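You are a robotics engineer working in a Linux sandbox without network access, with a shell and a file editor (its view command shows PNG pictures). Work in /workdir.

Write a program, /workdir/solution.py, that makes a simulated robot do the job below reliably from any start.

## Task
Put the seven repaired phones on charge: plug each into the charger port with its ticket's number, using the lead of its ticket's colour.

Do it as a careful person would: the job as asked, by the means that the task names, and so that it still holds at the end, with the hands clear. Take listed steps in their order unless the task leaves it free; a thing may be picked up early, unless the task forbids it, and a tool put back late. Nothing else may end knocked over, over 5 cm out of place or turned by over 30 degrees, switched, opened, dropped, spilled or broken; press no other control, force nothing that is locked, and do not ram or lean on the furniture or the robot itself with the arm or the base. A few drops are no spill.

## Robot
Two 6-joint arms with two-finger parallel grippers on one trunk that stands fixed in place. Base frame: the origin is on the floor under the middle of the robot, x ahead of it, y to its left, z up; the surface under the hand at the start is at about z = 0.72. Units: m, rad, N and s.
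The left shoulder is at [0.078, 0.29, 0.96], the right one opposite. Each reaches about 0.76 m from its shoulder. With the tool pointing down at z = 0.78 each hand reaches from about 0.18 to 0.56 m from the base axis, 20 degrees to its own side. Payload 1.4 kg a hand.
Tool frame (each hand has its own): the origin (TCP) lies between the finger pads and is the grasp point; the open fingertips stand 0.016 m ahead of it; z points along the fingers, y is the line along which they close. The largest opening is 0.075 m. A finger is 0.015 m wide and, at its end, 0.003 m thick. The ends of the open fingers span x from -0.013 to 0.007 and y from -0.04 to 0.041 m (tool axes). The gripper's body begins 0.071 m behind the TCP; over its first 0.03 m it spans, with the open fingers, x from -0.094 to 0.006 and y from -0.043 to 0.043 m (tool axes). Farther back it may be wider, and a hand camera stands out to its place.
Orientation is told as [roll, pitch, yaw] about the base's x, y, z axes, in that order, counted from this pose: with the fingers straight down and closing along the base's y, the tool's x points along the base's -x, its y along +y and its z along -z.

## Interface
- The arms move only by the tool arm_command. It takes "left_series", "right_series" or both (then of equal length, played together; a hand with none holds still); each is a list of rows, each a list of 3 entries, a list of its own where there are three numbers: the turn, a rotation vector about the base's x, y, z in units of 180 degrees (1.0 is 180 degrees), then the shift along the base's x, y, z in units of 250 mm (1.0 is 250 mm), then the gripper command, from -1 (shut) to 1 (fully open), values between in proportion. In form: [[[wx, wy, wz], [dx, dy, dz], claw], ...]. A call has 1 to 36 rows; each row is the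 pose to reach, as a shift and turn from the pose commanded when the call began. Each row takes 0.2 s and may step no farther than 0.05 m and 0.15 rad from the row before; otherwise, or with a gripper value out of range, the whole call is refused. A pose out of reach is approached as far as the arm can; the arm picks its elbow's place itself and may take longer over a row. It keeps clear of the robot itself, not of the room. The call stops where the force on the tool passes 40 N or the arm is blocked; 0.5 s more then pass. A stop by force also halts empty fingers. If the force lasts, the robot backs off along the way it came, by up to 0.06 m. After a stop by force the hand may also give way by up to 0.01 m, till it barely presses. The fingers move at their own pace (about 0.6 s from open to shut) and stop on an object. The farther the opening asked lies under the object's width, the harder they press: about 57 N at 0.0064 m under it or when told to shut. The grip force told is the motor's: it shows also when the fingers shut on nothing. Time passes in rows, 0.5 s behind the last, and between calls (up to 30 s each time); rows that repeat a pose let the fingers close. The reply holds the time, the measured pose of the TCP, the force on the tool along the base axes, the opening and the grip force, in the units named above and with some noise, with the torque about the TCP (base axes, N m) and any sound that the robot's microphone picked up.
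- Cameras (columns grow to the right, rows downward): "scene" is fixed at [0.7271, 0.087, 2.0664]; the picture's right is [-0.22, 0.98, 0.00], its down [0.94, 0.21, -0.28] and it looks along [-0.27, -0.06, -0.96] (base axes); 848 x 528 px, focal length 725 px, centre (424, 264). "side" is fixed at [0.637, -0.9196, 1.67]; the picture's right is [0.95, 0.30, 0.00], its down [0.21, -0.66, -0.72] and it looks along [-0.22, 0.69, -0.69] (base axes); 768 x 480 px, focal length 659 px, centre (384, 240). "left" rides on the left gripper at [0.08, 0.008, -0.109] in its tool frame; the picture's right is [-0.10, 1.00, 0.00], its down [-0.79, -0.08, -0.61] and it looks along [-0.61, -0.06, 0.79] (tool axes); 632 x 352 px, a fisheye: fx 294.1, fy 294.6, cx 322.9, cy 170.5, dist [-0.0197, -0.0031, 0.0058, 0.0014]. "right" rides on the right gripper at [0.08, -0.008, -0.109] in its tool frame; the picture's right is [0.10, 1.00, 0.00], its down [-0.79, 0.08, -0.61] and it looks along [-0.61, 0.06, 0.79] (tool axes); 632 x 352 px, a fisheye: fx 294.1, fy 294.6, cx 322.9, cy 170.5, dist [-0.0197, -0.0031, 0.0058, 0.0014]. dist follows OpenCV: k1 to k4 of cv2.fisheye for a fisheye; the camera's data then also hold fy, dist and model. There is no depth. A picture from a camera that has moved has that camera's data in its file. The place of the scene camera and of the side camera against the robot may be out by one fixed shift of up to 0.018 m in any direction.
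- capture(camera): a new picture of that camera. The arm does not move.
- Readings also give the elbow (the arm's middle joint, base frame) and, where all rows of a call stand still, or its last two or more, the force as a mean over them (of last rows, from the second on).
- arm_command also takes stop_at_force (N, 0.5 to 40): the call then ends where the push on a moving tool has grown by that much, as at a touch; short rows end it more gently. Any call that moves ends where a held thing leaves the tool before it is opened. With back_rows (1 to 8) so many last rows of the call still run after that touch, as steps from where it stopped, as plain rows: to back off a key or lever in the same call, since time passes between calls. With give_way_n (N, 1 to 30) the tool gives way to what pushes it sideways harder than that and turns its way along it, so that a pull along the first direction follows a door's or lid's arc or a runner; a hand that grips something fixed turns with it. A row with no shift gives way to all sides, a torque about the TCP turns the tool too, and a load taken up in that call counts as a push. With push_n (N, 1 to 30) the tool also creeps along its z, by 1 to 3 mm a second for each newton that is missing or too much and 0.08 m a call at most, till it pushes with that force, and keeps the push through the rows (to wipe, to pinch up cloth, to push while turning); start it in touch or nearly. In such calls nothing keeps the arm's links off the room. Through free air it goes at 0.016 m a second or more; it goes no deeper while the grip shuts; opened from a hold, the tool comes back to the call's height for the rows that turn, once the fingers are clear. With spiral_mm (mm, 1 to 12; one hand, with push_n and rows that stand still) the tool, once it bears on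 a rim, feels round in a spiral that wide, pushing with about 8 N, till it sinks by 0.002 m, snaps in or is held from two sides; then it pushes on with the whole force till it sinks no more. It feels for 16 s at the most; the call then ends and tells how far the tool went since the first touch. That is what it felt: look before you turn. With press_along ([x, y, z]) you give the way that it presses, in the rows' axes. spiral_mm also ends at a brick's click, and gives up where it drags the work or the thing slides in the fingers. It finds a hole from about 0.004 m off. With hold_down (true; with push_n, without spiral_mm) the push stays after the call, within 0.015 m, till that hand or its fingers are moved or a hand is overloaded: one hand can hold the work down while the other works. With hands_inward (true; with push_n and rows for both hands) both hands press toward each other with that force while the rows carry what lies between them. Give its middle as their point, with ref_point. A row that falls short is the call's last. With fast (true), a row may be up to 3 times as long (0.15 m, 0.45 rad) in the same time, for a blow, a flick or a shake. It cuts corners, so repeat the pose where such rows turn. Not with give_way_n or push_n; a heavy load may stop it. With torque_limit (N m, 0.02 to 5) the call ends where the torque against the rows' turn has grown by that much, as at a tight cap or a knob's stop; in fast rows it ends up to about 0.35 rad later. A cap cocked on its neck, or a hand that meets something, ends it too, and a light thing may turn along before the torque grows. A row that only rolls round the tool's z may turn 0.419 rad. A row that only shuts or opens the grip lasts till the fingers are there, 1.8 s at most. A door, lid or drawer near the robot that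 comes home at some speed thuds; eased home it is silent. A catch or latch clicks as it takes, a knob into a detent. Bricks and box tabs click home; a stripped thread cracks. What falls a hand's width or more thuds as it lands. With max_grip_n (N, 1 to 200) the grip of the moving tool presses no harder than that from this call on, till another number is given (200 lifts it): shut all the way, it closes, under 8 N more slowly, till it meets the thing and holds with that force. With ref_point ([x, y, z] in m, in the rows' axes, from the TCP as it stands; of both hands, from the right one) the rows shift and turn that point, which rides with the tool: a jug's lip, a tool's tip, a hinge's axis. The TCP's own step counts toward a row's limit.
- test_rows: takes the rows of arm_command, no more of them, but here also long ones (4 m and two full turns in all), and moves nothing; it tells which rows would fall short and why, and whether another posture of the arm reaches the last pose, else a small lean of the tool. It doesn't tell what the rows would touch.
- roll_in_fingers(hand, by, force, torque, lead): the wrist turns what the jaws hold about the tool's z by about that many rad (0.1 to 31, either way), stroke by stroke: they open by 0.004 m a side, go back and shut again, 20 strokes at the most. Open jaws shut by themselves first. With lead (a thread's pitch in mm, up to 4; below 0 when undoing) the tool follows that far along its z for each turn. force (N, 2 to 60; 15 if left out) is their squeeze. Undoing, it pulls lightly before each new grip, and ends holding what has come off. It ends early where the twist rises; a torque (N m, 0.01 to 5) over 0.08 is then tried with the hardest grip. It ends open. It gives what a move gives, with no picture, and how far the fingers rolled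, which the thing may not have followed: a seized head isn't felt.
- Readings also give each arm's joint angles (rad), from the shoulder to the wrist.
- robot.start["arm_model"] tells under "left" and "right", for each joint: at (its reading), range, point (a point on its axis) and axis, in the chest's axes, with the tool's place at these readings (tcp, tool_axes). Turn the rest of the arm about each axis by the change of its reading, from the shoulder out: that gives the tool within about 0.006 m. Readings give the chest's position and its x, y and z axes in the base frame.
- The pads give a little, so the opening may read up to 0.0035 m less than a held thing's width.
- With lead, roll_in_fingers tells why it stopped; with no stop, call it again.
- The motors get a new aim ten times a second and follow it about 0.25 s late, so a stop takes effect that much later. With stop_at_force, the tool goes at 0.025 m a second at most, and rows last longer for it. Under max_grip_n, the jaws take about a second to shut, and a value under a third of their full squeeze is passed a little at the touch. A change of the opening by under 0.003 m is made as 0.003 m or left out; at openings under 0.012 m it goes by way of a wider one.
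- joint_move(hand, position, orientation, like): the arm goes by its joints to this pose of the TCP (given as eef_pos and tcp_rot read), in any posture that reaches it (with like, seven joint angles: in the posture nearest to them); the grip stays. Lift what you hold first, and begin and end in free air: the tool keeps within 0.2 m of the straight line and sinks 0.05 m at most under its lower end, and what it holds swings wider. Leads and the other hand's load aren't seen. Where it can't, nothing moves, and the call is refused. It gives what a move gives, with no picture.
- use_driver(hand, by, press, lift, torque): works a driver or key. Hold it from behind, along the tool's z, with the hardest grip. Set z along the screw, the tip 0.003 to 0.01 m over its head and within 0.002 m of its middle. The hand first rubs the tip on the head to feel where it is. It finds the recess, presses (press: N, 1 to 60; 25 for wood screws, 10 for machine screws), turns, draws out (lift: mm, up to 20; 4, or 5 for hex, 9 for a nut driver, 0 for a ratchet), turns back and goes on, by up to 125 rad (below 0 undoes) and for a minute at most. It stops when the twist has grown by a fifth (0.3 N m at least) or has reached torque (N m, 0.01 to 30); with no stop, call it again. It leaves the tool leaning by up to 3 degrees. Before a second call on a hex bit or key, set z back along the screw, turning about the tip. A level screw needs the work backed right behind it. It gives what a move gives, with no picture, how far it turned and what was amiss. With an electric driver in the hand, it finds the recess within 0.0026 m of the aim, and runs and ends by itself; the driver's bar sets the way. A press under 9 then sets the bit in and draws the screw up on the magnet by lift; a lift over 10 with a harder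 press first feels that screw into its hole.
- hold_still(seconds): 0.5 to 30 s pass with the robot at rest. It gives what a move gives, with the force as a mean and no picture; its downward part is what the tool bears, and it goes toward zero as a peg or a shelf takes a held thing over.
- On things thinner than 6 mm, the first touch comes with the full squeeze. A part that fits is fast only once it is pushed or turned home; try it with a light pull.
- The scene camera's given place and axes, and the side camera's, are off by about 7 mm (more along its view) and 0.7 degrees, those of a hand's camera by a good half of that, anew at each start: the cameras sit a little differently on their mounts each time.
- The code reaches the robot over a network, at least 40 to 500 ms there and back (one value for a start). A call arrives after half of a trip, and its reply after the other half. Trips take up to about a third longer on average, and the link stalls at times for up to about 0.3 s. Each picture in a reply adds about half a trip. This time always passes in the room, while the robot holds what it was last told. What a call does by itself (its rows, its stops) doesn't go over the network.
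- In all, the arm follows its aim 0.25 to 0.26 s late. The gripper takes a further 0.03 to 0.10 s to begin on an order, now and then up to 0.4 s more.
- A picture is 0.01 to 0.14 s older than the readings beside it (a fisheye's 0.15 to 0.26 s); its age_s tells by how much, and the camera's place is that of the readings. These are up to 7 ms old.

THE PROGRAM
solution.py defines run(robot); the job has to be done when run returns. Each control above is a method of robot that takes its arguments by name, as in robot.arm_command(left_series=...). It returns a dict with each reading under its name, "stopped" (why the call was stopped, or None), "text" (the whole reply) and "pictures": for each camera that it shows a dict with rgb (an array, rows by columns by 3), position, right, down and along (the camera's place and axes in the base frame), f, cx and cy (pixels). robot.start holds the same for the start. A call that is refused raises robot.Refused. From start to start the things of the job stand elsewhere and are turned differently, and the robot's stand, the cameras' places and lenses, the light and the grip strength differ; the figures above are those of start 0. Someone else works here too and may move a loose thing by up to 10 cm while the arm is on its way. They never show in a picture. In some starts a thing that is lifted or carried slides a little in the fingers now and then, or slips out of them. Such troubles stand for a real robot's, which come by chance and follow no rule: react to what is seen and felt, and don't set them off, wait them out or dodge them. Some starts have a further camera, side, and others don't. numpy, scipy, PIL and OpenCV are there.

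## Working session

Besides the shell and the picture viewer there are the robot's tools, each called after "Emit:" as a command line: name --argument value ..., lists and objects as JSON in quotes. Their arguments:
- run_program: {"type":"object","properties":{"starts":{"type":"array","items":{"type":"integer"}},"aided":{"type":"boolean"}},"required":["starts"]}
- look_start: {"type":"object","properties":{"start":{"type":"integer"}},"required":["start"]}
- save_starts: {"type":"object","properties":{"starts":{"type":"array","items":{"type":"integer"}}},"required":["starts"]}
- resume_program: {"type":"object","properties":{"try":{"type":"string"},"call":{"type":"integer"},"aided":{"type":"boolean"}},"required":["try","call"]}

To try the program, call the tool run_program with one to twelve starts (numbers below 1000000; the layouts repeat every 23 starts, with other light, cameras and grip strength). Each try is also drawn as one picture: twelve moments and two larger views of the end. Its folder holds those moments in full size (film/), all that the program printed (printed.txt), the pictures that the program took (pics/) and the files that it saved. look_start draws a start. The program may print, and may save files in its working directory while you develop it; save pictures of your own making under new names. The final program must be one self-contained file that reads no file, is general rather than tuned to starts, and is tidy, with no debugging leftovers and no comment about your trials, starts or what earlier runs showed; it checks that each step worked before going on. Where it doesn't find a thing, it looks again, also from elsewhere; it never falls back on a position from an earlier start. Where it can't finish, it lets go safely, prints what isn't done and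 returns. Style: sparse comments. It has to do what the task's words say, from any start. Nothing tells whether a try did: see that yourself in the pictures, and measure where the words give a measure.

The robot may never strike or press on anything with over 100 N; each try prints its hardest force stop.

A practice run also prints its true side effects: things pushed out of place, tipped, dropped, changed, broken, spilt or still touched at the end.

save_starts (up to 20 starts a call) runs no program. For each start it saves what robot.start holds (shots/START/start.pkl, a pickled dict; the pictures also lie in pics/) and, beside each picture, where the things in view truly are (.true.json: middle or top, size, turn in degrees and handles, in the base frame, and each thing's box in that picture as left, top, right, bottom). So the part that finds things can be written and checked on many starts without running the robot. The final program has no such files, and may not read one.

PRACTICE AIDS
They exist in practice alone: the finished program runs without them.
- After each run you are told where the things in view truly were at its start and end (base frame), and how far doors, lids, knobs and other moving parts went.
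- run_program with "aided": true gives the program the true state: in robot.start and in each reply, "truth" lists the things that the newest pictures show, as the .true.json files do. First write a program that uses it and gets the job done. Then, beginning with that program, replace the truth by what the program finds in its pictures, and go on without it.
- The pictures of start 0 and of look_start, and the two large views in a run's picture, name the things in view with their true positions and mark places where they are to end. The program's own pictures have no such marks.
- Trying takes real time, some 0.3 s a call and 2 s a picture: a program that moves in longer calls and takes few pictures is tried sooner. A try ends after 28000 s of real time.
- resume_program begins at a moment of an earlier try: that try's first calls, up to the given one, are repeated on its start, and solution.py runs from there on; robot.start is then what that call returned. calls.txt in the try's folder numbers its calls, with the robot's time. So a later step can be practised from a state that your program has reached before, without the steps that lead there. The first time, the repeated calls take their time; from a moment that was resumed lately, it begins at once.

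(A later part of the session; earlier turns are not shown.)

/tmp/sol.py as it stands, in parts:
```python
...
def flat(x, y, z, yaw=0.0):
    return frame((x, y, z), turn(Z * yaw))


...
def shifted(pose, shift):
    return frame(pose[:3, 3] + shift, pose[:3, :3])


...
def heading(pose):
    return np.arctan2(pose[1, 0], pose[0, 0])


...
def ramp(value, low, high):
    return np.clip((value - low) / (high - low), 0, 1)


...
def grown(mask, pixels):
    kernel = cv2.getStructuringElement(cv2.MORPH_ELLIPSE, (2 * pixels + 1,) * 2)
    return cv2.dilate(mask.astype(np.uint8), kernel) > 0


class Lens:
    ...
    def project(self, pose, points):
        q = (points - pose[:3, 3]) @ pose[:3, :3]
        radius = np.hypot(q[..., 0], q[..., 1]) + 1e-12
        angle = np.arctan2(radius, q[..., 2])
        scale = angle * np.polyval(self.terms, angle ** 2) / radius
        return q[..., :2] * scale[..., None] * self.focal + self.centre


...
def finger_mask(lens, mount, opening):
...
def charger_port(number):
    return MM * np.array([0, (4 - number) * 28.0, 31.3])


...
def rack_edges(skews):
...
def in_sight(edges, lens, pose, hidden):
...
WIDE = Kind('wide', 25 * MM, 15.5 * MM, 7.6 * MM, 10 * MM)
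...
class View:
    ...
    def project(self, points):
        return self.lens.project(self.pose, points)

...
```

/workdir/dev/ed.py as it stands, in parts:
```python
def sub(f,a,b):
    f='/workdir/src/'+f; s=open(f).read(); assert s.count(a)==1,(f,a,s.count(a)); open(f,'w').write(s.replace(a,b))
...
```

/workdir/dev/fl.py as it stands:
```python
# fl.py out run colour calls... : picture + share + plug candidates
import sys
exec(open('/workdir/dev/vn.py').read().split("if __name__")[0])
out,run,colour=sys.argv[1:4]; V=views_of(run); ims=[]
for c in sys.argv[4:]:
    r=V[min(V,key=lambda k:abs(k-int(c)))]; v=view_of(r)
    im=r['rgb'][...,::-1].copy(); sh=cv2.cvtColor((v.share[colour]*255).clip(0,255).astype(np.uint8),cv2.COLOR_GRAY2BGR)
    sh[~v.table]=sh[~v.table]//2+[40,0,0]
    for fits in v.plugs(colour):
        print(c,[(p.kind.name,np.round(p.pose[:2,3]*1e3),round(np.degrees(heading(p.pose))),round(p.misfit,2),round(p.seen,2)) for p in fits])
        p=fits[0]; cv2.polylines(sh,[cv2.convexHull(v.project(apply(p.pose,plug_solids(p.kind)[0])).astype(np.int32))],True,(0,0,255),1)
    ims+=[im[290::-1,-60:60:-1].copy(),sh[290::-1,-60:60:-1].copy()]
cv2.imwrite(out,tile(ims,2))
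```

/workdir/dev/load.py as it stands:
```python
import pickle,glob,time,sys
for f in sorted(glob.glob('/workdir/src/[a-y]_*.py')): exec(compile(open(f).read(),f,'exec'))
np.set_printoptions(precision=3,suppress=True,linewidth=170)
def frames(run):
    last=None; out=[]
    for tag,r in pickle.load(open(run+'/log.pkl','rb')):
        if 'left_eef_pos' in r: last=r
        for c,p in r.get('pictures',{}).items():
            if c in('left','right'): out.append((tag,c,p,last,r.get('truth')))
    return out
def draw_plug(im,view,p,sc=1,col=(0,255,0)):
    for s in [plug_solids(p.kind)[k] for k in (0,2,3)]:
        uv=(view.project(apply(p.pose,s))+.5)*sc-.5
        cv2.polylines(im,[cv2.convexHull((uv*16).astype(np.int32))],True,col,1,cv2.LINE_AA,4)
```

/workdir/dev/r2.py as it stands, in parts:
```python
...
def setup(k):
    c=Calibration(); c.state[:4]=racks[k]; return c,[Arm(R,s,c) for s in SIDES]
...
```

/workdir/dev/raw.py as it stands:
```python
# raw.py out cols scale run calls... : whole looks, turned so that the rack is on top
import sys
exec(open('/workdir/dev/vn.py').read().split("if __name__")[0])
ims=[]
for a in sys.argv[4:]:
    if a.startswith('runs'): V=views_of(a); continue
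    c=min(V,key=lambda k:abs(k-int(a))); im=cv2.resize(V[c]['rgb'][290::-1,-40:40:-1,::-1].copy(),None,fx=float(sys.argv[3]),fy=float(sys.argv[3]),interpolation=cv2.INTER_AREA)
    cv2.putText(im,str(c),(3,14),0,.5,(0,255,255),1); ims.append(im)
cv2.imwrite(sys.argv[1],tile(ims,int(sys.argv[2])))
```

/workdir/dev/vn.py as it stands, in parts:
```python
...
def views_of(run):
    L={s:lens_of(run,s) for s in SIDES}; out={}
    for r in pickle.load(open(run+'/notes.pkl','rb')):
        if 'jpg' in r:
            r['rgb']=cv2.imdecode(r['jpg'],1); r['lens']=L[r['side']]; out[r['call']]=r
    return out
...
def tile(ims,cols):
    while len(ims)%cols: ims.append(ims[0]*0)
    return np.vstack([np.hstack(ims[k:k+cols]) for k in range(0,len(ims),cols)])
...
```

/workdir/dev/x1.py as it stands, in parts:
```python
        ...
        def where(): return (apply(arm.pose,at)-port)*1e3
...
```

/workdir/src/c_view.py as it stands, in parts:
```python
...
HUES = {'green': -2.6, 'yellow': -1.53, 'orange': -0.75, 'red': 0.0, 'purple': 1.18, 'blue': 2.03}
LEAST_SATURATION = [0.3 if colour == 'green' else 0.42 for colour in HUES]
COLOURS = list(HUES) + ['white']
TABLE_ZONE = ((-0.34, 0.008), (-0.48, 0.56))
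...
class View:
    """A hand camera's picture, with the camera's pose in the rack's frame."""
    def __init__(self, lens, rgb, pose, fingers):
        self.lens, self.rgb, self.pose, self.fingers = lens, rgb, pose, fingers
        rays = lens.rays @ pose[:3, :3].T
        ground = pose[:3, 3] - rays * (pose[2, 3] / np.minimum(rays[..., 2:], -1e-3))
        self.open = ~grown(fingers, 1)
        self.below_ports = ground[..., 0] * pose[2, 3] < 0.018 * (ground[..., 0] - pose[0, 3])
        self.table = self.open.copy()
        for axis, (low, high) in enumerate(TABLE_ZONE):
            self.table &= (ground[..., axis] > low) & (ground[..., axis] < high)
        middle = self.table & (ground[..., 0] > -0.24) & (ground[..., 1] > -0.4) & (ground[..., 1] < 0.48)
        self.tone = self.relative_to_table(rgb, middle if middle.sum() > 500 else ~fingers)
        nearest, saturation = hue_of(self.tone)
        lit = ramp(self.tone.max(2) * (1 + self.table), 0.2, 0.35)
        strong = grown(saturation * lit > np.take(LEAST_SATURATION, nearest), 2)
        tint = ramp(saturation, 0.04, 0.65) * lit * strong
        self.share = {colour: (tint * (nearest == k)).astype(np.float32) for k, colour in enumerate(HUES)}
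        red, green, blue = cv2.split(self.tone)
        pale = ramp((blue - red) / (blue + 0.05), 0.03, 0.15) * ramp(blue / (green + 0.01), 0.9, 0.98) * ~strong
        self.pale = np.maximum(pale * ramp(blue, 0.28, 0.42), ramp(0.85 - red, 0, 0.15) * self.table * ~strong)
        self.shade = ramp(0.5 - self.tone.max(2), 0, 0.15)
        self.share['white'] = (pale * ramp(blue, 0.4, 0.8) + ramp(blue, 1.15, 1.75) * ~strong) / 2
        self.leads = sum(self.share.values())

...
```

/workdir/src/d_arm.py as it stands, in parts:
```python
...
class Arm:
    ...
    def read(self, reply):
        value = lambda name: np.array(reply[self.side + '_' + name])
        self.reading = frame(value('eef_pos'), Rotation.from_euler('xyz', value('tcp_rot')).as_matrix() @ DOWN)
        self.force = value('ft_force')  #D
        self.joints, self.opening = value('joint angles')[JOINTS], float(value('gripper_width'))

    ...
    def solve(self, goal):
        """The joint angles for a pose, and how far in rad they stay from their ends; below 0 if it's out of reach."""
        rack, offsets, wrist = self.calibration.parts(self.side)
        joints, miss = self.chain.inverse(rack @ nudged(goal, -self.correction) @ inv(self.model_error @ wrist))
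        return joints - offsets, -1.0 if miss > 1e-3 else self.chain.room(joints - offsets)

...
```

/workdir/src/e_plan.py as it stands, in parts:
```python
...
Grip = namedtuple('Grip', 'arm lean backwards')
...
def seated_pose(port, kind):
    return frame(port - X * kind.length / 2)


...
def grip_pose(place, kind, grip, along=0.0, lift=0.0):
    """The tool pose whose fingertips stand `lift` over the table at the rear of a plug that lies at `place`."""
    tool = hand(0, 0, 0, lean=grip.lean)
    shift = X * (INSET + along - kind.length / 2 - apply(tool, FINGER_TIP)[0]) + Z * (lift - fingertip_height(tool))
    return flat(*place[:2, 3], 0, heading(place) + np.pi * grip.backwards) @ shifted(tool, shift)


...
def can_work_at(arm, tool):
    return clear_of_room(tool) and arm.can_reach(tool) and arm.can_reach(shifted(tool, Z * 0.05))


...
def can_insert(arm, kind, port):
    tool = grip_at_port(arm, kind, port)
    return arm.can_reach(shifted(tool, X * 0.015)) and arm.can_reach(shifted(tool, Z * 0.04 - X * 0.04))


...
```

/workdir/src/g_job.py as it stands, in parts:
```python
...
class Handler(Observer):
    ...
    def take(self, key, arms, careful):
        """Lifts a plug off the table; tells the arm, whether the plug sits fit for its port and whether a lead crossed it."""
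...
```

```bash
cd /workdir; cp -r src src_v7; python3 - <<'E'
exec(open('dev/ed.py').read())
sub('c_view.py',"""LEAST_SATURATION = [0.3 if colour == 'green' else 0.42 for colour in HUES]
""","""LEAST_SATURATION, LEAST_WHEN_BRIGHT = np.array([[0.3, 0.42, 0.42, 0.42, 0.42, 0.42], [0.3, 0.22, 0.22, 0.3, 0.42, 0.42]])
""")
sub('c_view.py',"""        strong = grown(saturation * lit > np.take(LEAST_SATURATION, nearest), 2)
        tint = ramp(saturation, 0.04, 0.65) * lit * strong
""","""        coloured = saturation * lit > np.where(self.tone.max(2) > 1.2, LEAST_WHEN_BRIGHT[nearest], LEAST_SATURATION[nearest])
        strong = grown(coloured, 2)
        tint = np.maximum(ramp(saturation, 0.04, 0.65) * lit * strong, 0.9 * ~grown(~coloured, 1))
""")
E
cat > dev/cmpv.py <<'E'
# compare masks old/new
import sys,re
exec(open('/workdir/dev/vn.py').read().split("if __name__")[0])
def note(*a,**k): pass
old={}
for f in sorted(glob.glob('/workdir/src_v7/[a-c]_*.py')): exec(compile(open(f).read(),f,'exec'),old)
from multiprocessing import Pool
def one(run):
    V=views_of(run); worst=(0,None); 
    for c in list(V)[:14]+list(V)[14::7]:
        r=V[c]; fm=finger_mask(r['lens'],r['mount'],r['opening']); a=old['View'](r['lens'],r['rgb'],r['pose'],fm); b=View(r['lens'],r['rgb'],r['pose'],fm)
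        new=(b.leads>.3)&~grown(a.leads>.3,6)&b.table
        if new.sum()>=worst[0]:
            im=r['rgb'][...,::-1].copy(); im[new]=(255,0,255); worst=(new.sum(),c,im[290::-1,-60:60:-1][::2,::2].copy())
    return run,worst
if __name__=='__main__':
    runs=[r[:-10] for r in sorted(glob.glob('runs/02[578]_*/notes.pkl'))]; ims=[]
    for run,w in Pool(2).map(one,runs):
        print(run[5:],w[:2],end='; '); ims.append(w[2])
    cv2.imwrite('v/a.png',tile(ims,5))
E
python3 dev/cmpv.py;  python3 dev/fl.py v/b.png runs/028_start60 yellow 296 314; python3 dev/fl.py v/b.png runs/028_start60 orange 275 283
```

```text
025_start30 (np.int64(230), 128); 025_start33 (np.int64(49), 9); 025_start34 (np.int64(0), 607); 025_start35 (np.int64(136), 42); 025_start36 (np.int64(109), 9); 025_start37 (np.int64(0), 615); 027_start1 (np.int64(0), 26); 027_start30 (np.int64(251), 13); 027_start33 (np.int64(325), 13); 027_start34 (np.int64(0), 26); 027_start35 (np.int64(115), 15); 027_start37 (np.int64(0), 26); 028_start48 (np.int64(0), 747); 028_start52 (np.int64(403), 13); 028_start53 (np.int64(399), 24); 028_start56 (np.int64(254), 26); 028_start57 (np.int64(264), 13); 028_start58 (np.int64(125), 15); 028_start60 (np.int64(1054), 22); 028_start66 (np.int64(779), 13); 296 [('wide', array([ -84., -195.]), 3, np.float64(0.25), 1.0), ('narrow', array([ -82., -196.]), -1, np.float64(0.02), 1.0)]
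296 [('wide', array([ -83., -148.]), -1, np.float64(0.03), np.float32(1.0)), ('narrow', array([ -82., -149.]), -8, np.float64(0.15), np.float32(1.0))]
314 [('wide', array([ -36., -148.]), -1, np.float64(0.06), np.float32(0.79)), ('narrow', array([ -39., -149.]), -8, np.float64(0.16), np.float32(0.83))]
314 [('wide', array([ -30., -148.]), 0, np.float64(0.06), np.float32(0.81)), ('narrow', array([ -26., -148.]), -8, np.float64(0.2), np.float32(0.81))]
314 [('wide', array([-108., -116.]), -7, np.float64(0.01), 1.0), ('narrow', array([-107., -116.]), -10, np.float64(0.21), 1.0)]
314 [('wide', array([-121., -153.]), 4, np.float64(0.46), np.float32(0.94)), ('narrow', array([-121., -151.]), 7, np.float64(0.29), np.float32(0.97))]
314 [('wide', array([ -91., -148.]), 3, np.float64(0.46), np.float32(0.96)), ('narrow', array([ -91., -147.]), 7, np.float64(0.27), np.float32(0.92))]
275 [('wide', array([-110., -292.]), -5, np.float64(0.01), np.float32(1.0)), ('narrow', array([-109., -293.]), -9, np.float64(0.22), np.float32(1.0))]
275 [('wide', array([ -33., -313.]), 0, np.float64(0.11), np.float32(0.98)), ('narrow', array([ -30., -313.]), -9, np.float64(0.27), np.float32(1.0))]
275 [('wide', array([ -90., -313.]), 6, np.float64(0.47), np.float32(0.94)), ('narrow', array([ -90., -312.]), 8, np.float64(0.29), np.float32(0.94))]
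275 [('wide', array([-115., -314.]), 18, np.float64(0.48), np.float32(0.93)), ('narrow', array([-114., -316.]), 14, np.float64(0.3), np.float32(0.94))]
283 [('wide', array([-108., -269.]), -5, np.float64(0.02), np.float32(1.0)), ('narrow', array([-107., -270.]), -9, np.float64(0.2), np.float32(1.0))]
283 [('wide', array([ -33., -311.]), 0, np.float64(0.11), np.float32(0.98)), ('narrow', array([ -29., -311.]), -10, np.float64(0.27), 1.0)]
283 [('wide', array([-121., -311.]), 15, np.float64(0.48), np.float32(0.98)), ('narrow', array([-119., -312.]), 10, np.float64(0.32), np.float32(0.93))]
283 [('wide', array([ -86., -307.]), 10, np.float64(0.46), np.float32(0.96)), ('narrow', array([ -87., -309.]), 8, np.float64(0.29), 1.0)]
```

View /workdir/v/a.png

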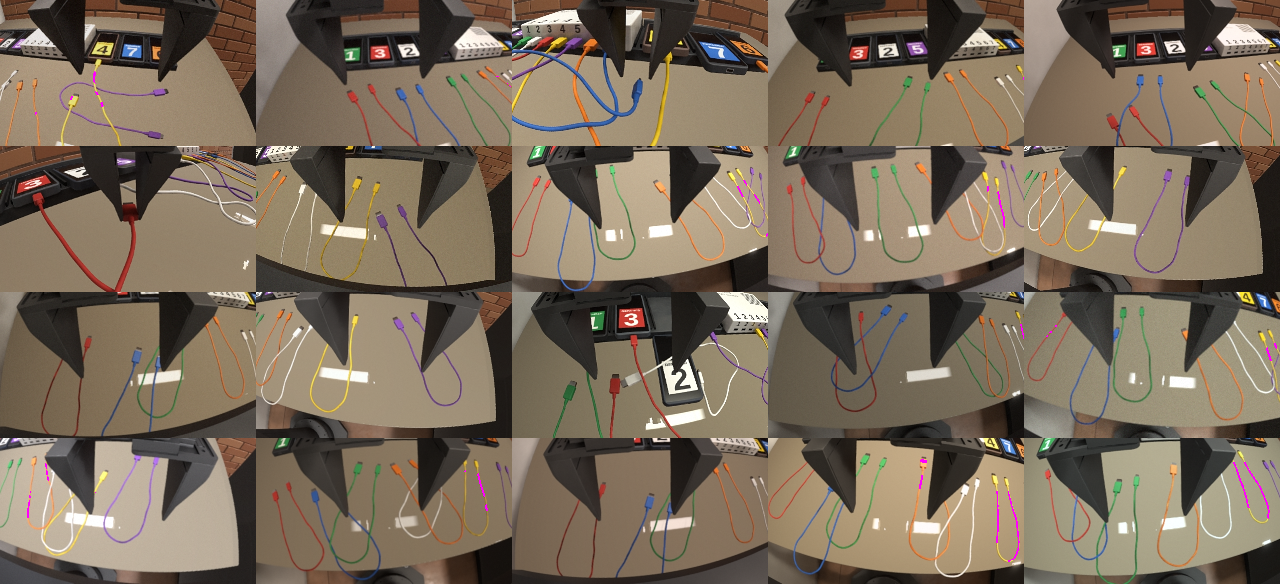

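```bash
cd /workdir; python3 dev/sm.py runs/028_*; grep -h landed runs/028_*/notes.txt | wc -l
```

```text
# runs/028_start48 | 26 P@-40 nr>-8,-43 | 47 O@-30 nr[227]!LANE>-5,-32 | 94 B@13 nl>-8,11 | 116 R@34 nl[24].+ | 137 G@42 nr>-8,-3 DRAG-O | 181 G@42 nl[31].+ | 204 P@0 nr>-8,-3 | 227 W@26m nrX>-8,-11 DRAG-O | 270 O@-30 nr[57][38].+ | 297 W@26 nl>-8,23 | 320 Y@-14 nr[21].+ | 341 B@-22 nr[28].+ | 362 W@26 nl[54][41].+ | 388 P@18 nl[41].+ | 409 Y wr.+ | 427 P wl.+ | 445 B wr.+ | 463 W wl wlX>-8,28 | 482 W wlX>-6,28 | 499 W 501:CABLE-Ww>-11,24 | 514 W wlX(STOP522  the held thing left the tool;)!the left arm was stopped on its way>-12,21 | 531 W wlX>-8,23(STOP545  the force on the tool passed ) | 547 W 549:CABLE-Ww>-15,32 | 563 W wl wl!ALONE | 576 W wl!ALONE | 585 W 587:CABLE-Ww!CALONE | 593 W wl!ALONE | 602 W wl!ALONE | 611 W 613:CABLE-Ww!CALONE | 619 W wl!ALONE | 628 W wl<pop>!ALONE 653:UNSEATED-Wn | 676 W@26m 679:CABLE-Wn>-14,24 | 695 W@26 nl nl!UNCLEAR | 701 W@26 wlX>-8,19 | 720 W@26m nlX>-8,19 | 739 W@26 nl!WAY | 745 W@26 wl wl!UNCLEAR | 755 W@26 757:CABLE-Wn END 760
# runs/028_start52 | 26 P@-40 nr>-8,-43 | 45 O@-30 nr[26].+ | 68 W@5 nr>-8,2 DRAG-Y | 111 Y@-14 nr[54].+ | 134 B@28 nl>-12,24 DRAG-R | 180 B@-22 nr[32].+ DRAG-R | 237 R@34 nl!NOTFOUND | 249 R@34 wlX!WAY | 255 R@34 257:CABLE-Rn>-8,30 | 276 R@34 nl nl[68][34].+ | 304 G@42 nl[26].+ | 328 W@26 nr>-8,23 | 347 W@26 nl[17].+ | 369 P@18 nr[30].+ | 392 Y wr.+ | 409 P wr.+ | 426 B wr.+ | 443 W wr.+ | 460 O wr.+ | 477 R wlX>-8,36 | 494 R wl wl(STOP505  the held thing left the tool;)!the left arm was stopped on its way | 509 R 511:CABLE-Rw>-9,33 | 525 R wlX>-8,34 | 542 R wlX!ALONE | 550 R 552:CABLE-Rw>-12,29 | 566 R wr wlX>-13,19(tip) | 589 R wr wl wr!UNCLEAR | 598 R 601:CABLE-Rw>-8,26 | 615 R wr wlX!ALONE | 628 R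 wlX!ALONE | 637 R 639:CABLE-Rw!CALONE | 645 R wlbX!ALONE | 654 R wlbX!ALONE | 663 R!no bare stretch of its cable was found | 667 R wr wl>-5,18 | 688 R wr wlX!ALONE | 701 R 703:CABLE-Rw>-14,33 | 716 R wlX!ALONE | 724 R wlbX!ALONE | 732 G wl>-13,19 | 749 G wr wrX END 759
# runs/028_start53 | 28 P@-40 nr>-11,-44 DRAG-Y | 73 O@-2 nr>-8,-5 | 92 W@7 nrX!WAY | 98 W@7 wrX!WAY | 104 W@7 106:CABLE-Wn>-8,4 DRAG-P | 146 B@-13 nrX!WAY | 152 B@-13 wr>-8,-11 | 174 R@34 nl[25].+ | 195 G@42 nl[29].+ | 219 W@26m nl[14][27].+ | 248 P@18 nr[36].+ | 274 Y@9m nr nr nr!UNCLEAR | 286 Y@9 wr>-6,11 | 305 O@-30 nr[38].+ | 330 B@-22 nr[28].+ | 351 Y@-14 nr[29].+ | 372 Y wr.+ | 389 P wr.+ | 406 B wr.+ | 423 W wl>-9,15 | 441 W wr.+ | 459 O wr>-7,-28 | 475 O wr.+ | 492 R wl>-5,15 | 510 R wr wlX>-10,22 | 530 R wr wl>-8,14 | 551 R wr wrX wr!UNCLEAR | 560 R 563:CABLE-Rw>-12,10 | 577 R wr wl wrX!UNCLEAR | 589 R wl wrX wl!UNCLEAR | 600 R 603:CABLE-Rw<pop>>-12,9 632:UNSEATED-Rn | 634 R@34m nl nl[11][22]..........+ | 676 R wl>-7,15 | 693 R wr<thud> wl>-13,10 | 714 R 717:CABLE-Rw>-8,24 | 732 R wl wl>-8,15 | 751 R wr END 759
# runs/028_start56 | 26 O@-40 nr>-8,-43 DRAG-W | 69 B@2 nl>-8,0 | 91 R@34 nl[25].+ | 112 G@42 nl[27].+ | 135 P@13 nr>-8,10 | 160 W@26 nlX!WAY | 167 W@26 wl>-8,28 DRAG-Y | 211 O@-30 nr[20].+ | 232 Y@-14 nr[22].+ | 256 W@26 nl[51][37].+ | 281 P@18 nl[16].+ | 304 B@-22 nr[37]....+ | 329 Y wr.+ | 346 P wl.+ | 364 B wr.+ | 382 W wlX>-7,28 | 399 W wl.+ | 416 O wr.+ | 434 R wl.+ | 452 G wl.+ END 481
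# runs/028_start57 | 26 R@34 nl[22].+ | 50 P@-40 nr>-8,-43 | 70 O@-30 nr[32].+ DRAG-W | 115 G@42 nlX[18].+ DRAG-W | 162 Y@-14 nr[20].+ | 183 B@-22 nrX[28].+ | 206 W@26 nl[23].+ | 228 P@5 nr>-8,2 | 249 P@18 nl[12][50][10].+ | 279 Y wr.+ | 297 P wr.+ | 314 B wr.+ | 331 W wl.+ | 352 O wr.+ | 370 R wl.+ | 388 G wl.+ END 419
# runs/028_start58(STOP21  row 6 (row 6) | 26 P@-40 nrL-10>-8,-44 | 48 O@-30 nr[29].+ | 69 W@0 nr>-7,-2 | 90 Y@-14 nr[27].+ | 111 R@9 nl>-8,7 | 133 B@-22 nrL0X>-8,-25 | 157 G@42 nl[39].+ | 178 R@34 nl[32].+ | 202 W@26 nl[32].+ | 224 P@18m nr[20].+ | 247 B@-22 nr[24].+ | 268 Y wr.+ | 285 P wr.+ | 302 B wrL12>-9,-19 | 318 B wr.+ | 335 W wr.+ | 352 O wr.+ | 369 R wl.+ | 387 G wl.+ END 416
# runs/028_start60 | 32 W@-40 nr>-8,-43 DRAG-O | 77 O@-24 nr>-7,-26 DRAG-Y | 120 B@1 nrX!WAY | 126 B@1 wr>-8,3 | 150 R@34 nl[18].+ | 171 G@42 nl[28].+ | 192 W@18 nr>-8,15 | 215 W@26 nl[18].+ | 237 P@18 nr[22]..+ | 263 O@-30 nr[7][9][13].+ | 294 Y@-14 nr[16][9][9].+ | 323 B@-22 nr[37].+ | 344 Y wr wr.+ | 363 P wr.+ | 380 B wr....+ | 401 W wr.+ | 418 O wr wr.+ | 437 R wl>-5,17 | 455 R wrX>-7,15 | 472 R wrX>-8,15 | 488 R 491:CABLE-Rw>-8,28 | 505 R wl>-6,17 | 522 R wr..(STOP541  the arm was blocked; the comm)(astray)..+ | 554 G wl>-8,15 | 572 G wr wr.+(STOP592  the arm was blocked; the comm) END 608
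# runs/028_start66 | 32 P@-40 nr>-8,-43 | 51 O@-30 nr[7][3][3].+ | 85 B@6 nl>-8,4 DRAG-G | 134 G@42 nl>-11,40 DRAG-B | 176 R@24 nl>-8,22 | 198 G@42m nl[69].+ | 219 R@34 nl[22].+ | 240 W@26 nl[20].+ | 263 Y@-14 nr[26].+ | 285 B@-22 nr[41].+ | 306 P@6 nr>-8,3 | 326 P@18 nl[18].+ | 348 Y wl.+ | 365 P wl.+ | 382 B wr.+ | 400 W wl.+ | 418 O wr.+ | 436 R wl.+ | 454 G wl wl.+ END 485
72
```

```bash
cd /workdir; for s in 48 52 53 56 60; do awk -v s=$s '$2=="close" && $1>375 && $NF>12 {printf "%s:%s(%d) ", s,$1,$NF}' runs/028_start$s/notes.txt; echo; done; python3 dev/vn.py v/a.png 1.3 5 200 170 runs/028_start48 471n 486n 518n 535n runs/028_start52 481n 529n 546n runs/028_start53 517n 555n runs/028_start56 386n runs/028_start60 459n 476n runs/028_start52 572n 621n 753n
```

```text
48:470(22) 48:486(28) 48:518(49) 48:535(15) 48:705(76) 48:724(161) 
52:482(27) 52:529(79) 52:546(67) 52:574(117) 52:623(252) 52:632(234) 52:649(178) 52:658(172) 52:696(239) 52:720(269) 52:728(196) 52:756(87) 
53:518(40) 53:558(39) 53:587(62) 53:597(62) 
56:387(17) 
60:460(24) 60:476(119) 
```

View /workdir/v/a.png

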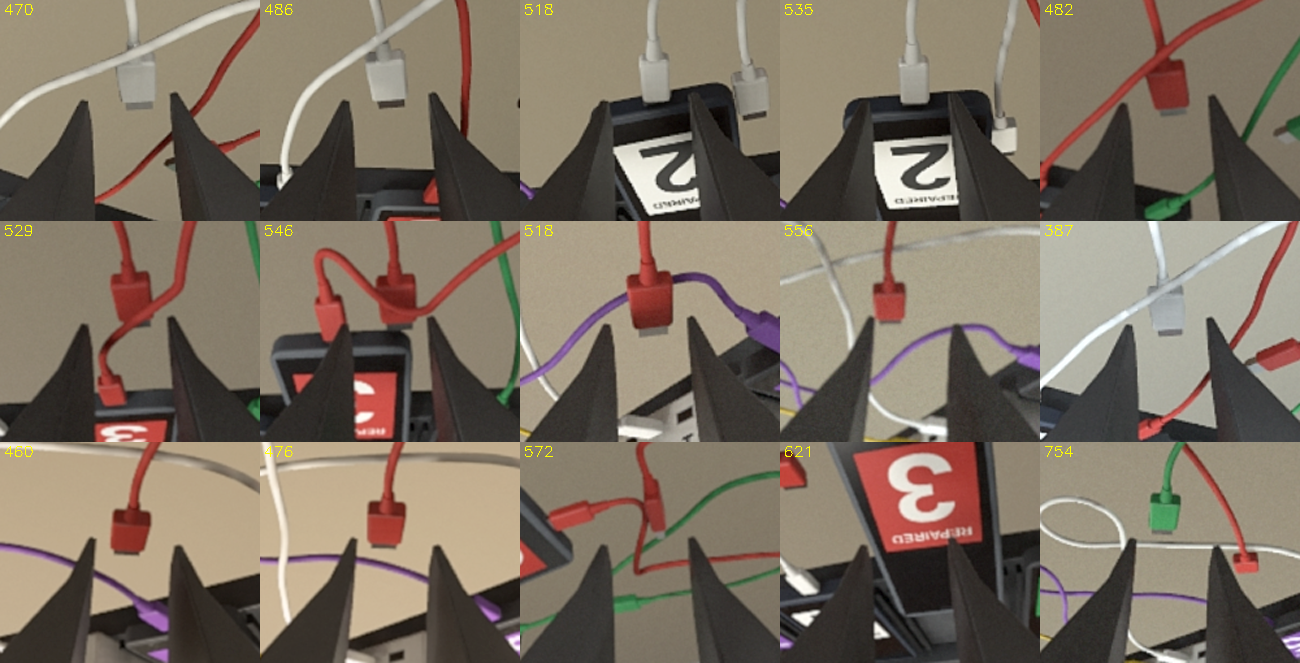

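```bash
cd /workdir; cat dev/r2.py; cat > dev/r4.py <<'E'
exec(open('/workdir/dev/r2.py').read().split("if __name__")[0])
for L in range(23):
    arms=setup(L)
    arms=arms[0] if isinstance(arms,tuple) else arms
    rack=arms[0].calibration.rack
    s='%d (%.3f %.3f %.0f) '%(L,rack[0,3],rack[1,3],np.degrees(heading(rack)))
    for name,n,arm in (('R',3,arms[0]),('G',1,arms[0]),('O',6,arms[1])):
        port=charger_port(n); s+=' '+name+':'
        for lean in (0,12,25,35,45,55):
            tool=grip_pose(seated_pose(port,WIDE),WIDE,Grip(arm,lean,False)); tool=shifted(tool,Z*(port[2]-WIDE.height/2))
            s+=' %.2f'%min(arm.solve(shifted(tool,X*.015))[1],arm.solve(shifted(tool,Z*.04-X*.04))[1])
    if not all(can_insert(a,WIDE,charger_port(n)) for n,a in ((3,arms[0]),(1,arms[0]),(6,arms[1]))): print(s)
E
python3 dev/r4.py
```

```text
exec(open('dev/load.py').read())
def note(*a,**k): pass
class R: pass
R.start=pickle.load(open('shots/0/start.pkl','rb'))
racks=pickle.load(open('dev/racks.pkl','rb'))
def setup(k):
    c=Calibration(); c.state[:4]=racks[k]; return c,[Arm(R,s,c) for s in SIDES]
if __name__=='__main__':
  print(R.start['arm_model']['left']['range'])
  for k in (6,14,18,7,4,12,20,5):
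    c,arms=setup(k); print('layout',k,racks[k])
    for a in arms:
      print('  ',a.side,' '.join('%d:'%n+'/'.join('%.2f'%a.solve(shifted(grip_pose(seated_pose(charger_port(n),WIDE),WIDE,Grip(a,lean,False)),Z*0.027+X*0.015))[1] for lean in (12,25,35)) for n in ((1,2,3,5) if a.side=='left' else (1,7))))
  c,arms=setup(14)
  for x in (-0.085,-0.12):
   for y in np.arange(0.06,0.33,0.03):
    print(x,'%.2f'%y,''.join('#' if can_work_at(arms[1],grip_pose(flat(x,y,0,np.radians(w)),WIDE,Grip(arms[1],25,False))) else '.' for w in range(-90,91,10)),''.join('#' if can_work_at(arms[0],grip_pose(flat(x,y,0,np.radians(w)),WIDE,Grip(arms[0],25,False))) else '.' for w in range(-90,91,10)))Traceback (most recent call last):
  File "/workdir/dev/r4.py", line 5, in <module>
    rack=arms[0].calibration.rack
         ~~~~^^^
TypeError: 'Calibration' object is not subscriptable
```

```bash
cd /workdir; sed -i 's/arms=arms\[0\] if isinstance(arms,tuple) else arms/arms=arms[1]/' dev/r4.py; python3 dev/r4.py; python3 dev/r2.py | head -14; python3 - <<'E'
exec(open('/workdir/dev/r2.py').read().split("if __name__")[0])
c,arms=setup(14); a=arms[0]
for n in (1,3):
  for lean in (12,25,45):
    tool=shifted(grip_pose(seated_pose(charger_port(n),WIDE),WIDE,Grip(a,lean,False)),Z*0.027+X*0.015); print(n,lean,a.solve(tool))
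print(a.chain.limits.T)
E
```

```text
6 (0.535 -0.161 -0)  R: -1.00 -1.00 -1.00 -1.00 0.14 0.58 G: -1.00 -1.00 -1.00 0.39 0.75 0.84 O: 0.30 0.82 1.15 0.93 0.74 0.58
7 (0.541 -0.112 2)  R: -1.00 -1.00 -1.00 0.18 0.64 0.81 G: -1.00 -1.00 0.29 0.73 0.99 0.86 O: -1.00 0.73 1.17 1.04 0.84 0.68
14 (0.555 -0.160 1)  R: -1.00 -1.00 -1.00 -1.00 -1.00 0.40 G: -1.00 -1.00 -1.00 0.06 0.61 0.84 O: -1.00 0.70 1.16 1.04 0.83 0.66
18 (0.457 -0.161 1)  R: -1.00 -1.00 -1.00 0.45 0.74 0.70 G: -1.00 -1.00 0.64 0.91 0.89 0.74 O: 0.70 1.03 0.81 0.61 0.43 0.27
[[-2.58309, 3.01942], [-1.53589, 2.05949], [0.0, 0.0], [0.03491, 3.05433], [-1.53589, 1.53589], [0.03491, 3.10669], [-2.05949, 2.05949]]
layout 6 [ 0.535 -0.161 -0.    -0.006]
   left 1:-1.00/-1.00/0.39 2:-1.00/-1.00/-1.00 3:-1.00/-1.00/-1.00 5:-1.00/-1.00/-1.00
   right 1:0.44/0.96/1.20 7:0.84/1.27/1.15
layout 14 [ 0.555 -0.16   0.003  0.013]
   left 1:-1.00/-1.00/0.06 2:-1.00/-1.00/-1.00 3:-1.00/-1.00/-1.00 5:-1.00/-1.00/-1.00
   right 1:0.07/0.83/1.12 7:0.74/1.18/1.26
layout 18 [ 0.457 -0.161  0.004  0.011]
   left 1:-1.00/0.65/0.91 2:-1.00/0.37/0.72 3:-1.00/-1.00/0.45 5:-1.00/-1.00/-1.00
   right 1:0.88/1.24/1.11 7:1.06/0.99/0.78
layout 7 [ 0.541 -0.112  0.     0.027]
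   left 1:-1.00/0.29/0.73 2:-1.00/-1.00/0.52 3:-1.00/-1.00/0.18 5:-1.00/-1.00/-1.00
   right 1:-1.00/0.73/1.04 7:0.77/1.21/1.24
layout 4 [ 0.494 -0.108  0.001  0.035]
1 12 (array([ 0.646,  1.677, -0.15 ,  1.443,  1.699,  0.649]), -1.0)
1 25 (array([ 0.691,  1.657, -0.101,  1.241,  1.849,  0.656]), -1.0)
1 45 (array([0.764, 1.193, 0.961, 0.365, 2.09 , 0.607]), np.float64(0.6113504495876962))
3 12 (array([0.713, 1.297, 0.626, 1.059, 1.706, 0.715]), -1.0)
3 25 (array([ 0.758,  1.68 , -0.14 ,  1.276,  1.869,  0.722]), -1.0)
3 45 (array([0.832, 1.538, 0.253, 0.762, 2.129, 0.672]), -1.0)
[[-2.583 -1.536  0.035 -1.536  0.035 -2.059]
 [ 3.019  2.059  3.054  1.536  3.107  2.059]]
```

```bash
cd /workdir; python3 - <<'E'
exec(open('/workdir/dev/r2.py').read().split("if __name__")[0])
for k in (14,6,18,7):
  c,arms=setup(k); print('layout',k,' yaw -90..20')
  for y in np.arange(0.07,0.22,0.02):
    print('%.2f'%y,'  '.join(''.join('#' if can_work_at(arms[1],grip_pose(flat(x,y,0,np.radians(w)),WIDE,Grip(arms[1],25,False))) else '.' for w in range(-90,21,10))+'/'+''.join('#' if can_work_at(arms[0],grip_pose(flat(x,y,0,np.radians(w)),WIDE,Grip(arms[0],25,False))) else '.' for w in range(-90,21,10)) for x in (-0.06,-0.09,-0.12,-0.15)))
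E
for s in 53 60; do awk '$1>420 && ($2=="put" || ($2=="plug" && $4=="wide"))' runs/028_start$s/notes.txt | cut -c1-60 | awk '{printf "%s; ", $0}' | sed -E 's/ +/ /g; s/mm//g; s/plug //g; s/wide //g; s/(\.[0-9])[0-9]+/\1/g' | cut -c1-1500; echo; done
```

```text
layout 14  yaw -90..20
0.07 .###########/.########...  .###########/###########.  ..##########/############  ..##########/############
0.09 .###########/###########.  ..##########/############  ..##########/############  ..##########/############
0.11 ..##########/############  ..##########/############  ..##########/############  ..##########/############
0.13 ...#########/############  ..##########/############  ..##########/############  ..##########/############
0.15 ...#########/############  ..##########/############  ..##########/############  ...#########/############
0.17 ....########/############  ...#########/############  ...#########/############  ...#########/############
0.19 ......######/############  ....########/############  ...#########/############  ...#########/############
0.21 .......#####/############  .....#######/############  ....########/############  ...#########/############
layout 6  yaw -90..20
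0.07 .###########/###########.  ..##########/############  ..##########/############  ..##########/############
0.09 ..##########/############  ..##########/############  ..##########/############  ..##########/############
0.11 ..##########/############  ..##########/############  ..##########/############  ..##########/############
0.13 ..##########/############  ..##########/############  ..##########/############  ...#########/############
0.15 ...#########/############  ..##########/############  ...#########/############  ...#########/############
0.17 ....########/############  ...#########/############  ...#########/############  ...#########/############
0.19 .....#######/############  ...#########/############  ...#########/############  ...#########/############
0.21 ......######/############  ....########/############  ...#########/############  ...#########/############
layout 18  yaw -90..20
0.07 ..##########/############  ..##########/############  ..##########/############  ...##......./######......
0.09 ..##########/############  ..##########/############  ...#########/############  ...##......./######......
0.11 ..##########/############  ...#########/############  ...#########/############  ...##......./######......
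0.13 ..##########/############  ...#########/############  ...#########/############  ...##......./######......
0.15 ...#########/############  ...#########/############  ...#########/############  ....#......./######......
0.17 ...#########/############  ...#########/############  ...#########/############  ....#......./######......
0.19 ...#########/############  ...#########/############  ....########/############  ....#......./######......
0.21 ...#########/############  ...#########/############  ....########/############  ....#......./######......
layout 7  yaw -90..20
0.07 ..##########/############  ..##########/############  ..##########/############  ..##########/############
0.09 ..##########/############  ..##########/############  ..##########/############  ...#########/############
0.11 ...#########/############  ..##########/############  ..##########/############  ...#########/############
0.13 ....########/############  ..##########/############  ...#########/############  ...#########/############
0.15 .....#######/############  ...#########/############  ...#########/############  ...#########/############
0.17 ......######/############  .....#######/############  ...#########/############  ...#########/############
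0.19 .......#####/############  ......######/############  ....########/############  ...#########/############
0.21 .........###/############  .......#####/############  ......######/############  ....########/############
426 white [-112.3 270.1] -7.1 0.0 0.9 1; 437 put [-95. 150.] -20.3; 444 white [-92.6 149.3] -43.6 0.0 0.9 2; 461 orange [ -99.8 -277.2] 1.5 0.0 1 1; 471 put [ -75. -276.3] 0; 477 orange [ -70.6 -274.2] 0.7 0.0 1 1; 495 red [-102.3 351.8] -11.3 0.0 1 1; 506 put [-55. 150.] -22.9; 513 red [-42.9 135.3] -54.8 0.0 0.9 1; 516 red [-52.4 128.9] -52.3 0.0 1 1; 526 put [-105. 221.5] -22.6; 533 red [-95.3 224. ] -50.3 0.0 0.9 1; 536 red [-96. 225.7] -50.7 0.0 0.9 1; 547 put [-85. 140.] -22.9; 554 red [-92.6 141.5] -67.2 0.0 0.9 1; 556 red [-67.9 137.5] -62.6 0.0 0.9 1; 560 red [-93.8 141.1] -63.2 0.0 0.9 1; 573 put [-125. 100.] -22.9; 579 red [-189.5 119.5] -154.4 0.0 0.9 1; 582 red [-179.6 123.7] 15.2 0.5 0.9 1; 585 red [-187.4 121.5] -151.9 0.0 0.9 2; 592 red [-183.6 120.1] 10.8 0.3 0.7 1; 595 red [-188.1 120.9] -152.1 0.0 0.9 2; 600 red [-185.2 124.8] 23.1 0.4 0.9 1; 613 put [-125. 90.] -22.9; 648 red [-94.6 333.4] -26.9 0.0 0.9 1; 652 red [-94.2 344.4] -23.0 0.0 0.9 2; 678 red [-87.6 345.5] -33.2 0.0 1 1; 689 put [-75. 150.] -22.9; 696 red [-83.4 164.3] -96.6 0.0 1 1; 699 red [-87.9 163.7] -81.5 0.1 1 1; 710 put [-135. 100.] -22.9; 728 put [-85. 245.] -21.8; 734 red [-104.2 226.3] -51.5 0.0 1 1; 736 red [-104.3 226.3] -49.1 0.0 0.9 1; 747 put [-85. 150.] -22.9; 754 red [-82.7 149.6] -40.5 0.0 0.9 1; 

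422 orange [ -99.2 -265.2] -8.2 0.0 0.9 ; 440 red [-101.2 345.2] -16.6 0.0 1 1; 451 put [-55. 170.] -22.9; 458 red [-56.1 165.5] -38.7 0.0 1 1; 468 put [-75. 150.] -22.9; 474 red [-75.3 152.3] -51.4 0.0 0.9 1; 484 put [-85. 150.] -22.9; 501 put [-85. 277.6] 0; 507 red [-102.5 272. ] -12.9 0.0 0.9 1; 518 put [-65. 170.] -22.9; 525 red [-66.4 168. ] -22.7 0.0 0.9 1; 557 green [-94.8 440. ] -8.4 0.0 0.9 1; 568 put [-85. 150.] -22.9; 575 green [-87.5 149. ] -65.4 0.0 0.9 1; 577 green [-88.4 148. ] -61.9 0.0 1 1; 
```

```bash
cd /workdir; python3 dev/raw.py v/a.png 3 0.75 runs/028_start53 437 443 506 512 547 553 runs/028_start60 451 457 524 568 574 576
```

```text
(no output)
```

View /workdir/v/a.png

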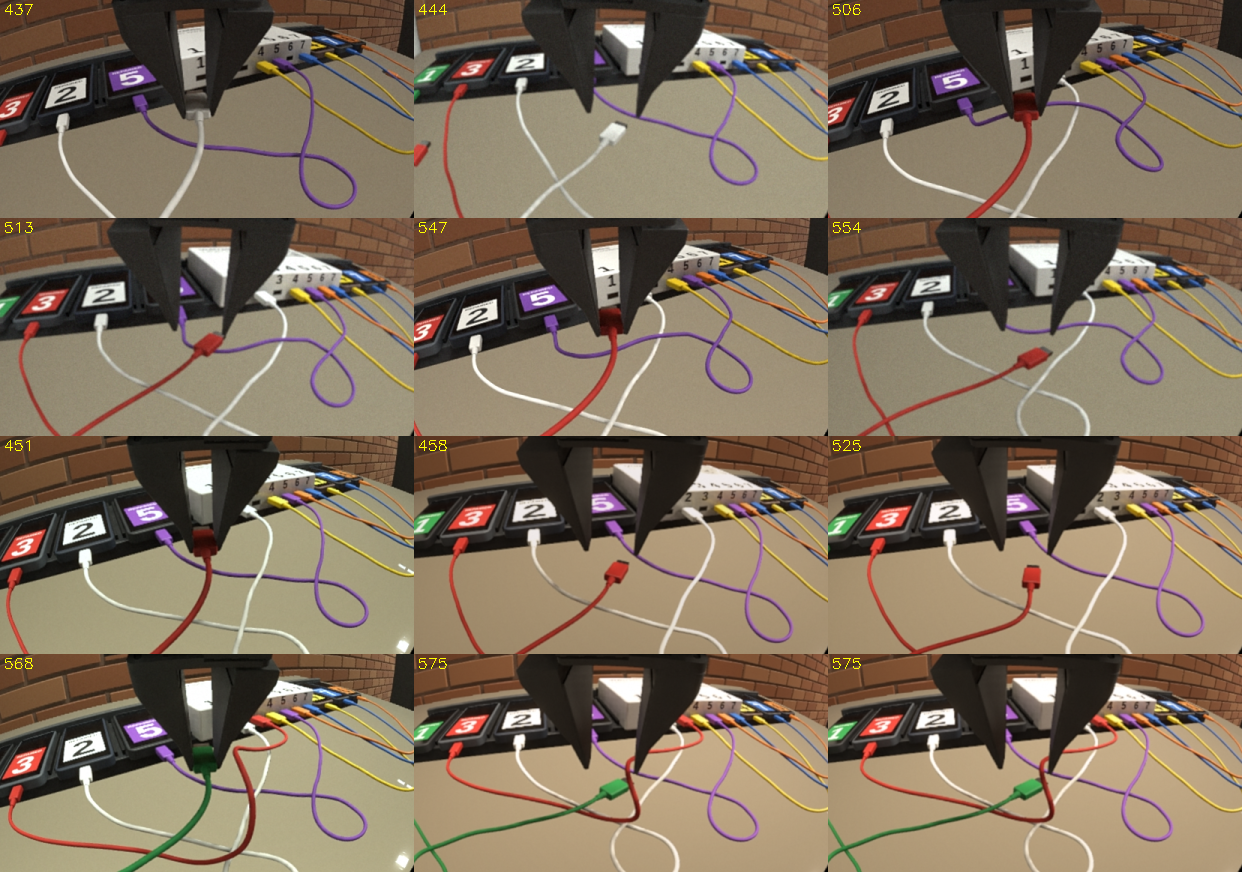

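```bash
cd /workdir; awk '$1>=551 && $1<=560' runs/028_start53/notes.txt | cut -c1-140; cat runs/028_*/notes.txt | awk '$2=="look"{n++; if($5<0.5)a++; else if($5<0.65)b++; else if($5<0.75)c++}END{print n,a,b,c}'; for r in runs/028_*; do awk -v r=${r:9} '$2=="look" && $5<0.62{print r,$0}' $r/notes.txt; done | cut -c1-110 | head -40
```

```text
551 #### turn red None 1 {}
551 == pick red wide right 25 False True
554 look right 177 0.8429 [-1.49  0.21 -2.9   0.87 -0.71 -0.64]
554 plug red wide [-92.6 141.5]mm -67.23 0.0665 0.9951 1
554 == pick red wide right 25 False True
556 look right 27 0.25 [-16.88  34.45 -23.54  -4.68  -1.5  -10.04]
556 plug red wide [-67.9 137.5]mm -62.67 0.03233 0.9979 1
558 look right 64 0.7805 [ 0.03 -5.64 -5.39 -3.42 -2.4  -1.35]
558 close 0.9842 0.9872 0.1569 crossed 39.49
558 == pick red wide right 25 False True
560 look right 88 0.8889 [-0.75  0.22  0.08 -4.25 -2.36 -1.26]
560 plug red wide [-93.8 141.1]mm -63.29 0.06365 0.9986 1
560 !! TROUBLE red - it could not be made out
560 #### turn red None 2 {}
1328 4 16 56
start48 699 look left 64 0.5818 [11.63 -4.1  -4.94  1.7  -0.45  1.72]
start48 759 look left 50 0.5495 [ -6.52 -23.57   6.41  -1.94   0.44  -1.21]
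start52 574 look left 37 0.5068 [-2.19 -2.19  0.97  0.21 -0.48  1.12]
start52 577 look left 36 0.5143 [ -8.4  -12.94  -3.42  -1.09   0.33   0.19]
start52 603 look left 46 0.575 [ 3.31 -0.44  0.5   0.84  0.67 -0.52]
start52 639 look left 59 0.59 [ 0.28  0.46  0.02 -1.13 -0.87 -0.5 ]
start52 665 look left 61 0.598 [ 0.65 -0.69 -0.34 -1.72 -1.11 -0.51]
start52 678 look left 108 0.6136 [ 2.53  0.46 -1.18  1.12 -0.34  0.2 ]
start52 703 look left 57 0.6129 [-0.27 -0.05 -0.77 -0.8  -0.69 -0.38]
start53 556 look right 27 0.25 [-16.88  34.45 -23.54  -4.68  -1.5  -10.04]
start53 582 look left 0 0 [0. 0. 0. 0. 0. 0.]
start53 592 look left 0 0 [0. 0. 0. 0. 0. 0.]
start53 600 look left 0 0 [0. 0. 0. 0. 0. 0.]
start57 395 look left 82 0.5942 [-2.71 -2.32  1.45  0.77 -0.02  1.04]
```

```bash
cd /workdir; cat > dev/eg.py <<'E'
# eg.py out run calls : rack edges drawn on looks
import sys
exec(open('/workdir/dev/vn.py').read().split("if __name__")[0])
ims=[]
for a in sys.argv[2:]:
    if a.startswith('runs'): V=views_of(a); continue
    r=V[int(a)]; im=r['rgb'][...,::-1].copy(); fm=grown(finger_mask(r['lens'],r['mount'],r['opening']),3)
    e=in_sight(rack_edges([0]*7),r['lens'],r['pose'],fm)
    for u in r['lens'].project(r['pose'],e.points): cv2.circle(im,tuple(int(x*16) for x in u),16,(0,255,0),-1,cv2.LINE_AA,4)
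    ims.append(im[::-1,::-1].copy()); cv2.putText(ims[-1],a,(3,14),0,.5,(0,255,255),1)
cv2.imwrite(sys.argv[1],tile(ims,2))
E
python3 dev/eg.py v/a.png runs/028_start53 556 558
```

```text
(no output)
```

View /workdir/v/a.png

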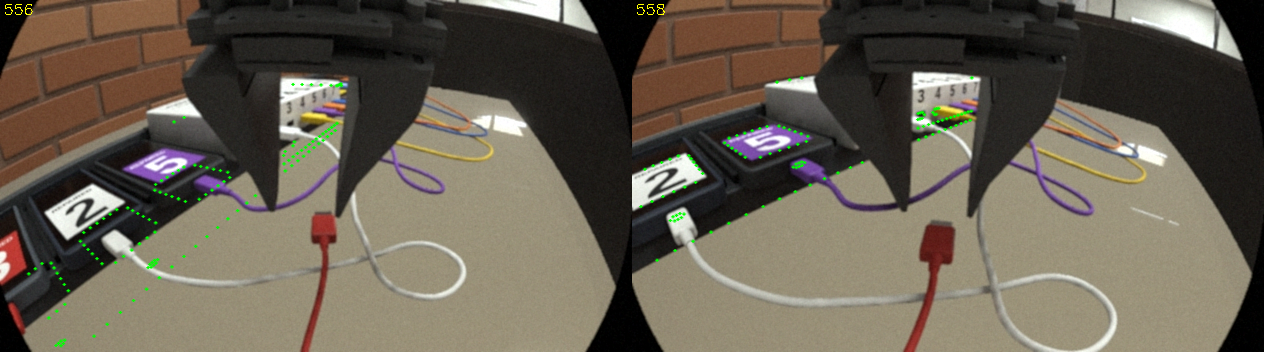

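```bash
cd /workdir; grep -n -E '^ *55[3-8]' runs/028_start53/calls.txt | cut -c1-200; ls runs/028_start53/pics | tail -5; python3 - <<'E'
import json,glob
for f in sorted(glob.glob('/workdir/runs/028_start53/pics/55[4-9]*json')):
    j=json.load(open(f)); print(f[-16:],{k:j[k] for k in j if k in('position','along','age_s')})
E
```

```text
553:553 1412.2 s arm_command
554:554 1412.5 s capture
555:555 1415.4 s arm_command
556:556 1415.7 s capture
557:557 1418.8 s arm_command
558:558 1419.2 s capture
818_right.png
820_right.json
820_right.png
823_right.json
823_right.png
cs/556_left.json {'position': [0.3114, 0.2683, 0.8015], 'along': [0.8749, -0.214, -0.4345], 'age_s': 0.23}
```

```bash
cd /workdir; python3 - <<'E'
import re,glob
for f in sorted(glob.glob('runs/028_*/notes.txt')):
    s=f[9:16]; 
    for l in open(f):
        w=l.split()
        if w[1]=='plug': mis=float(w[-3]); c=w[2][0].upper()
        if w[1]=='landed':
            v=list(map(float,re.findall(r'-?\d+\.?\d*(?:e-?\d+)?',l[l.index('['):])))
            m=(v[0]+v[1])/2; s+=' | %s %d/%d h%d x%d%s%s'%(c,m,v[2]*1e3,v[3],v[4]*1e3,' BAD'*(mis>.3),' **'*(m-v[2]*1e3+.5*v[3]>0))
    print(s)
E
```

```text
start48 | O 227/47 h81 x-194 ** | R 24/47 h-6 x-112 | G 31/47 h-7 x-102 | O 57/47 h25 x-115 ** | O 38/27 h16 x-112 ** | Y 21/47 h-9 x-114 | B 28/47 h0 x-112 | W 54/47 h20 x-117 ** | W 41/27 h19 x-120 ** | P 41/47 h15 x-102 **
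start52 | O 26/47 h-5 x-98 | Y 54/47 h20 x-107 ** | B 32/47 h0 x-109 | R 68/47 h30 x-114 ** | R 34/27 h15 x-109 ** | G 26/47 h-2 x-114 | W 17/47 h-8 x-114 | P 30/47 h2 x-103
start53 | R 25/47 h-5 x-113 | G 29/47 h4 x-110 | W 14/47 h-15 x-119 | W 27/55 h-6 x-117 | P 36/47 h3 x-91 | O 38/47 h6 x-108 | B 28/47 h0 x-113 | Y 29/47 h0 x-112 | R 11/47 h-26 x-94 | R 22/57 h-23 x-94
start56 | R 25/47 h-5 x-115 | G 27/47 h-1 x-111 | O 20/47 h-11 x-110 | Y 22/47 h-9 x-113 | W 51/47 h22 x-114 ** | W 37/29 h15 x-111 ** | P 16/47 h-16 x-118 | B 37/47 h4 x-104
start57 | R 22/47 h-8 x-111 | O 32/47 h-3 x-120 | G 18/47 h-7 x-90 | Y 20/47 h-11 x-115 | B 28/47 h-1 x-113 | W 23/47 h-11 x-112 | P 12/47 h-13 x-112 | P 50/56 h-10 x-107 | P 10/39 h-7 x-113
start58 | O 29/47 h-4 x-98 | Y 27/47 h-9 x-100 | G 39/47 h16 x-99 | R 32/47 h8 x-101 | W 32/47 h6 x-106 | P 20/47 h-6 x-91 | B 24/47 h-8 x-107
start60 | R 18/47 h-10 x-116 | G 28/47 h0 x-110 | W 18/47 h-3 x-115 | P 22/47 h-10 x-99 | O 7/47 h6 x-89 BAD | O 9/59 h4 x-86 BAD | O 13/71 h9 x-86 BAD | Y 16/47 h21 x-108 BAD | Y 9/53 h4 x-98 BAD | Y 9/65 h3 x-90 BAD | B 37/47 h8 x-105
start66 | O 7/47 h14 x-90 BAD | O 3/59 h0 x-88 BAD | O 3/75 h1 x-98 BAD | G 69/47 h28 x-110 ** | R 22/47 h-7 x-112 | W 20/47 h-10 x-109 | Y 26/47 h-10 x-114 BAD | B 41/47 h4 x-121 | P 18/47 h-18 x-110
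```

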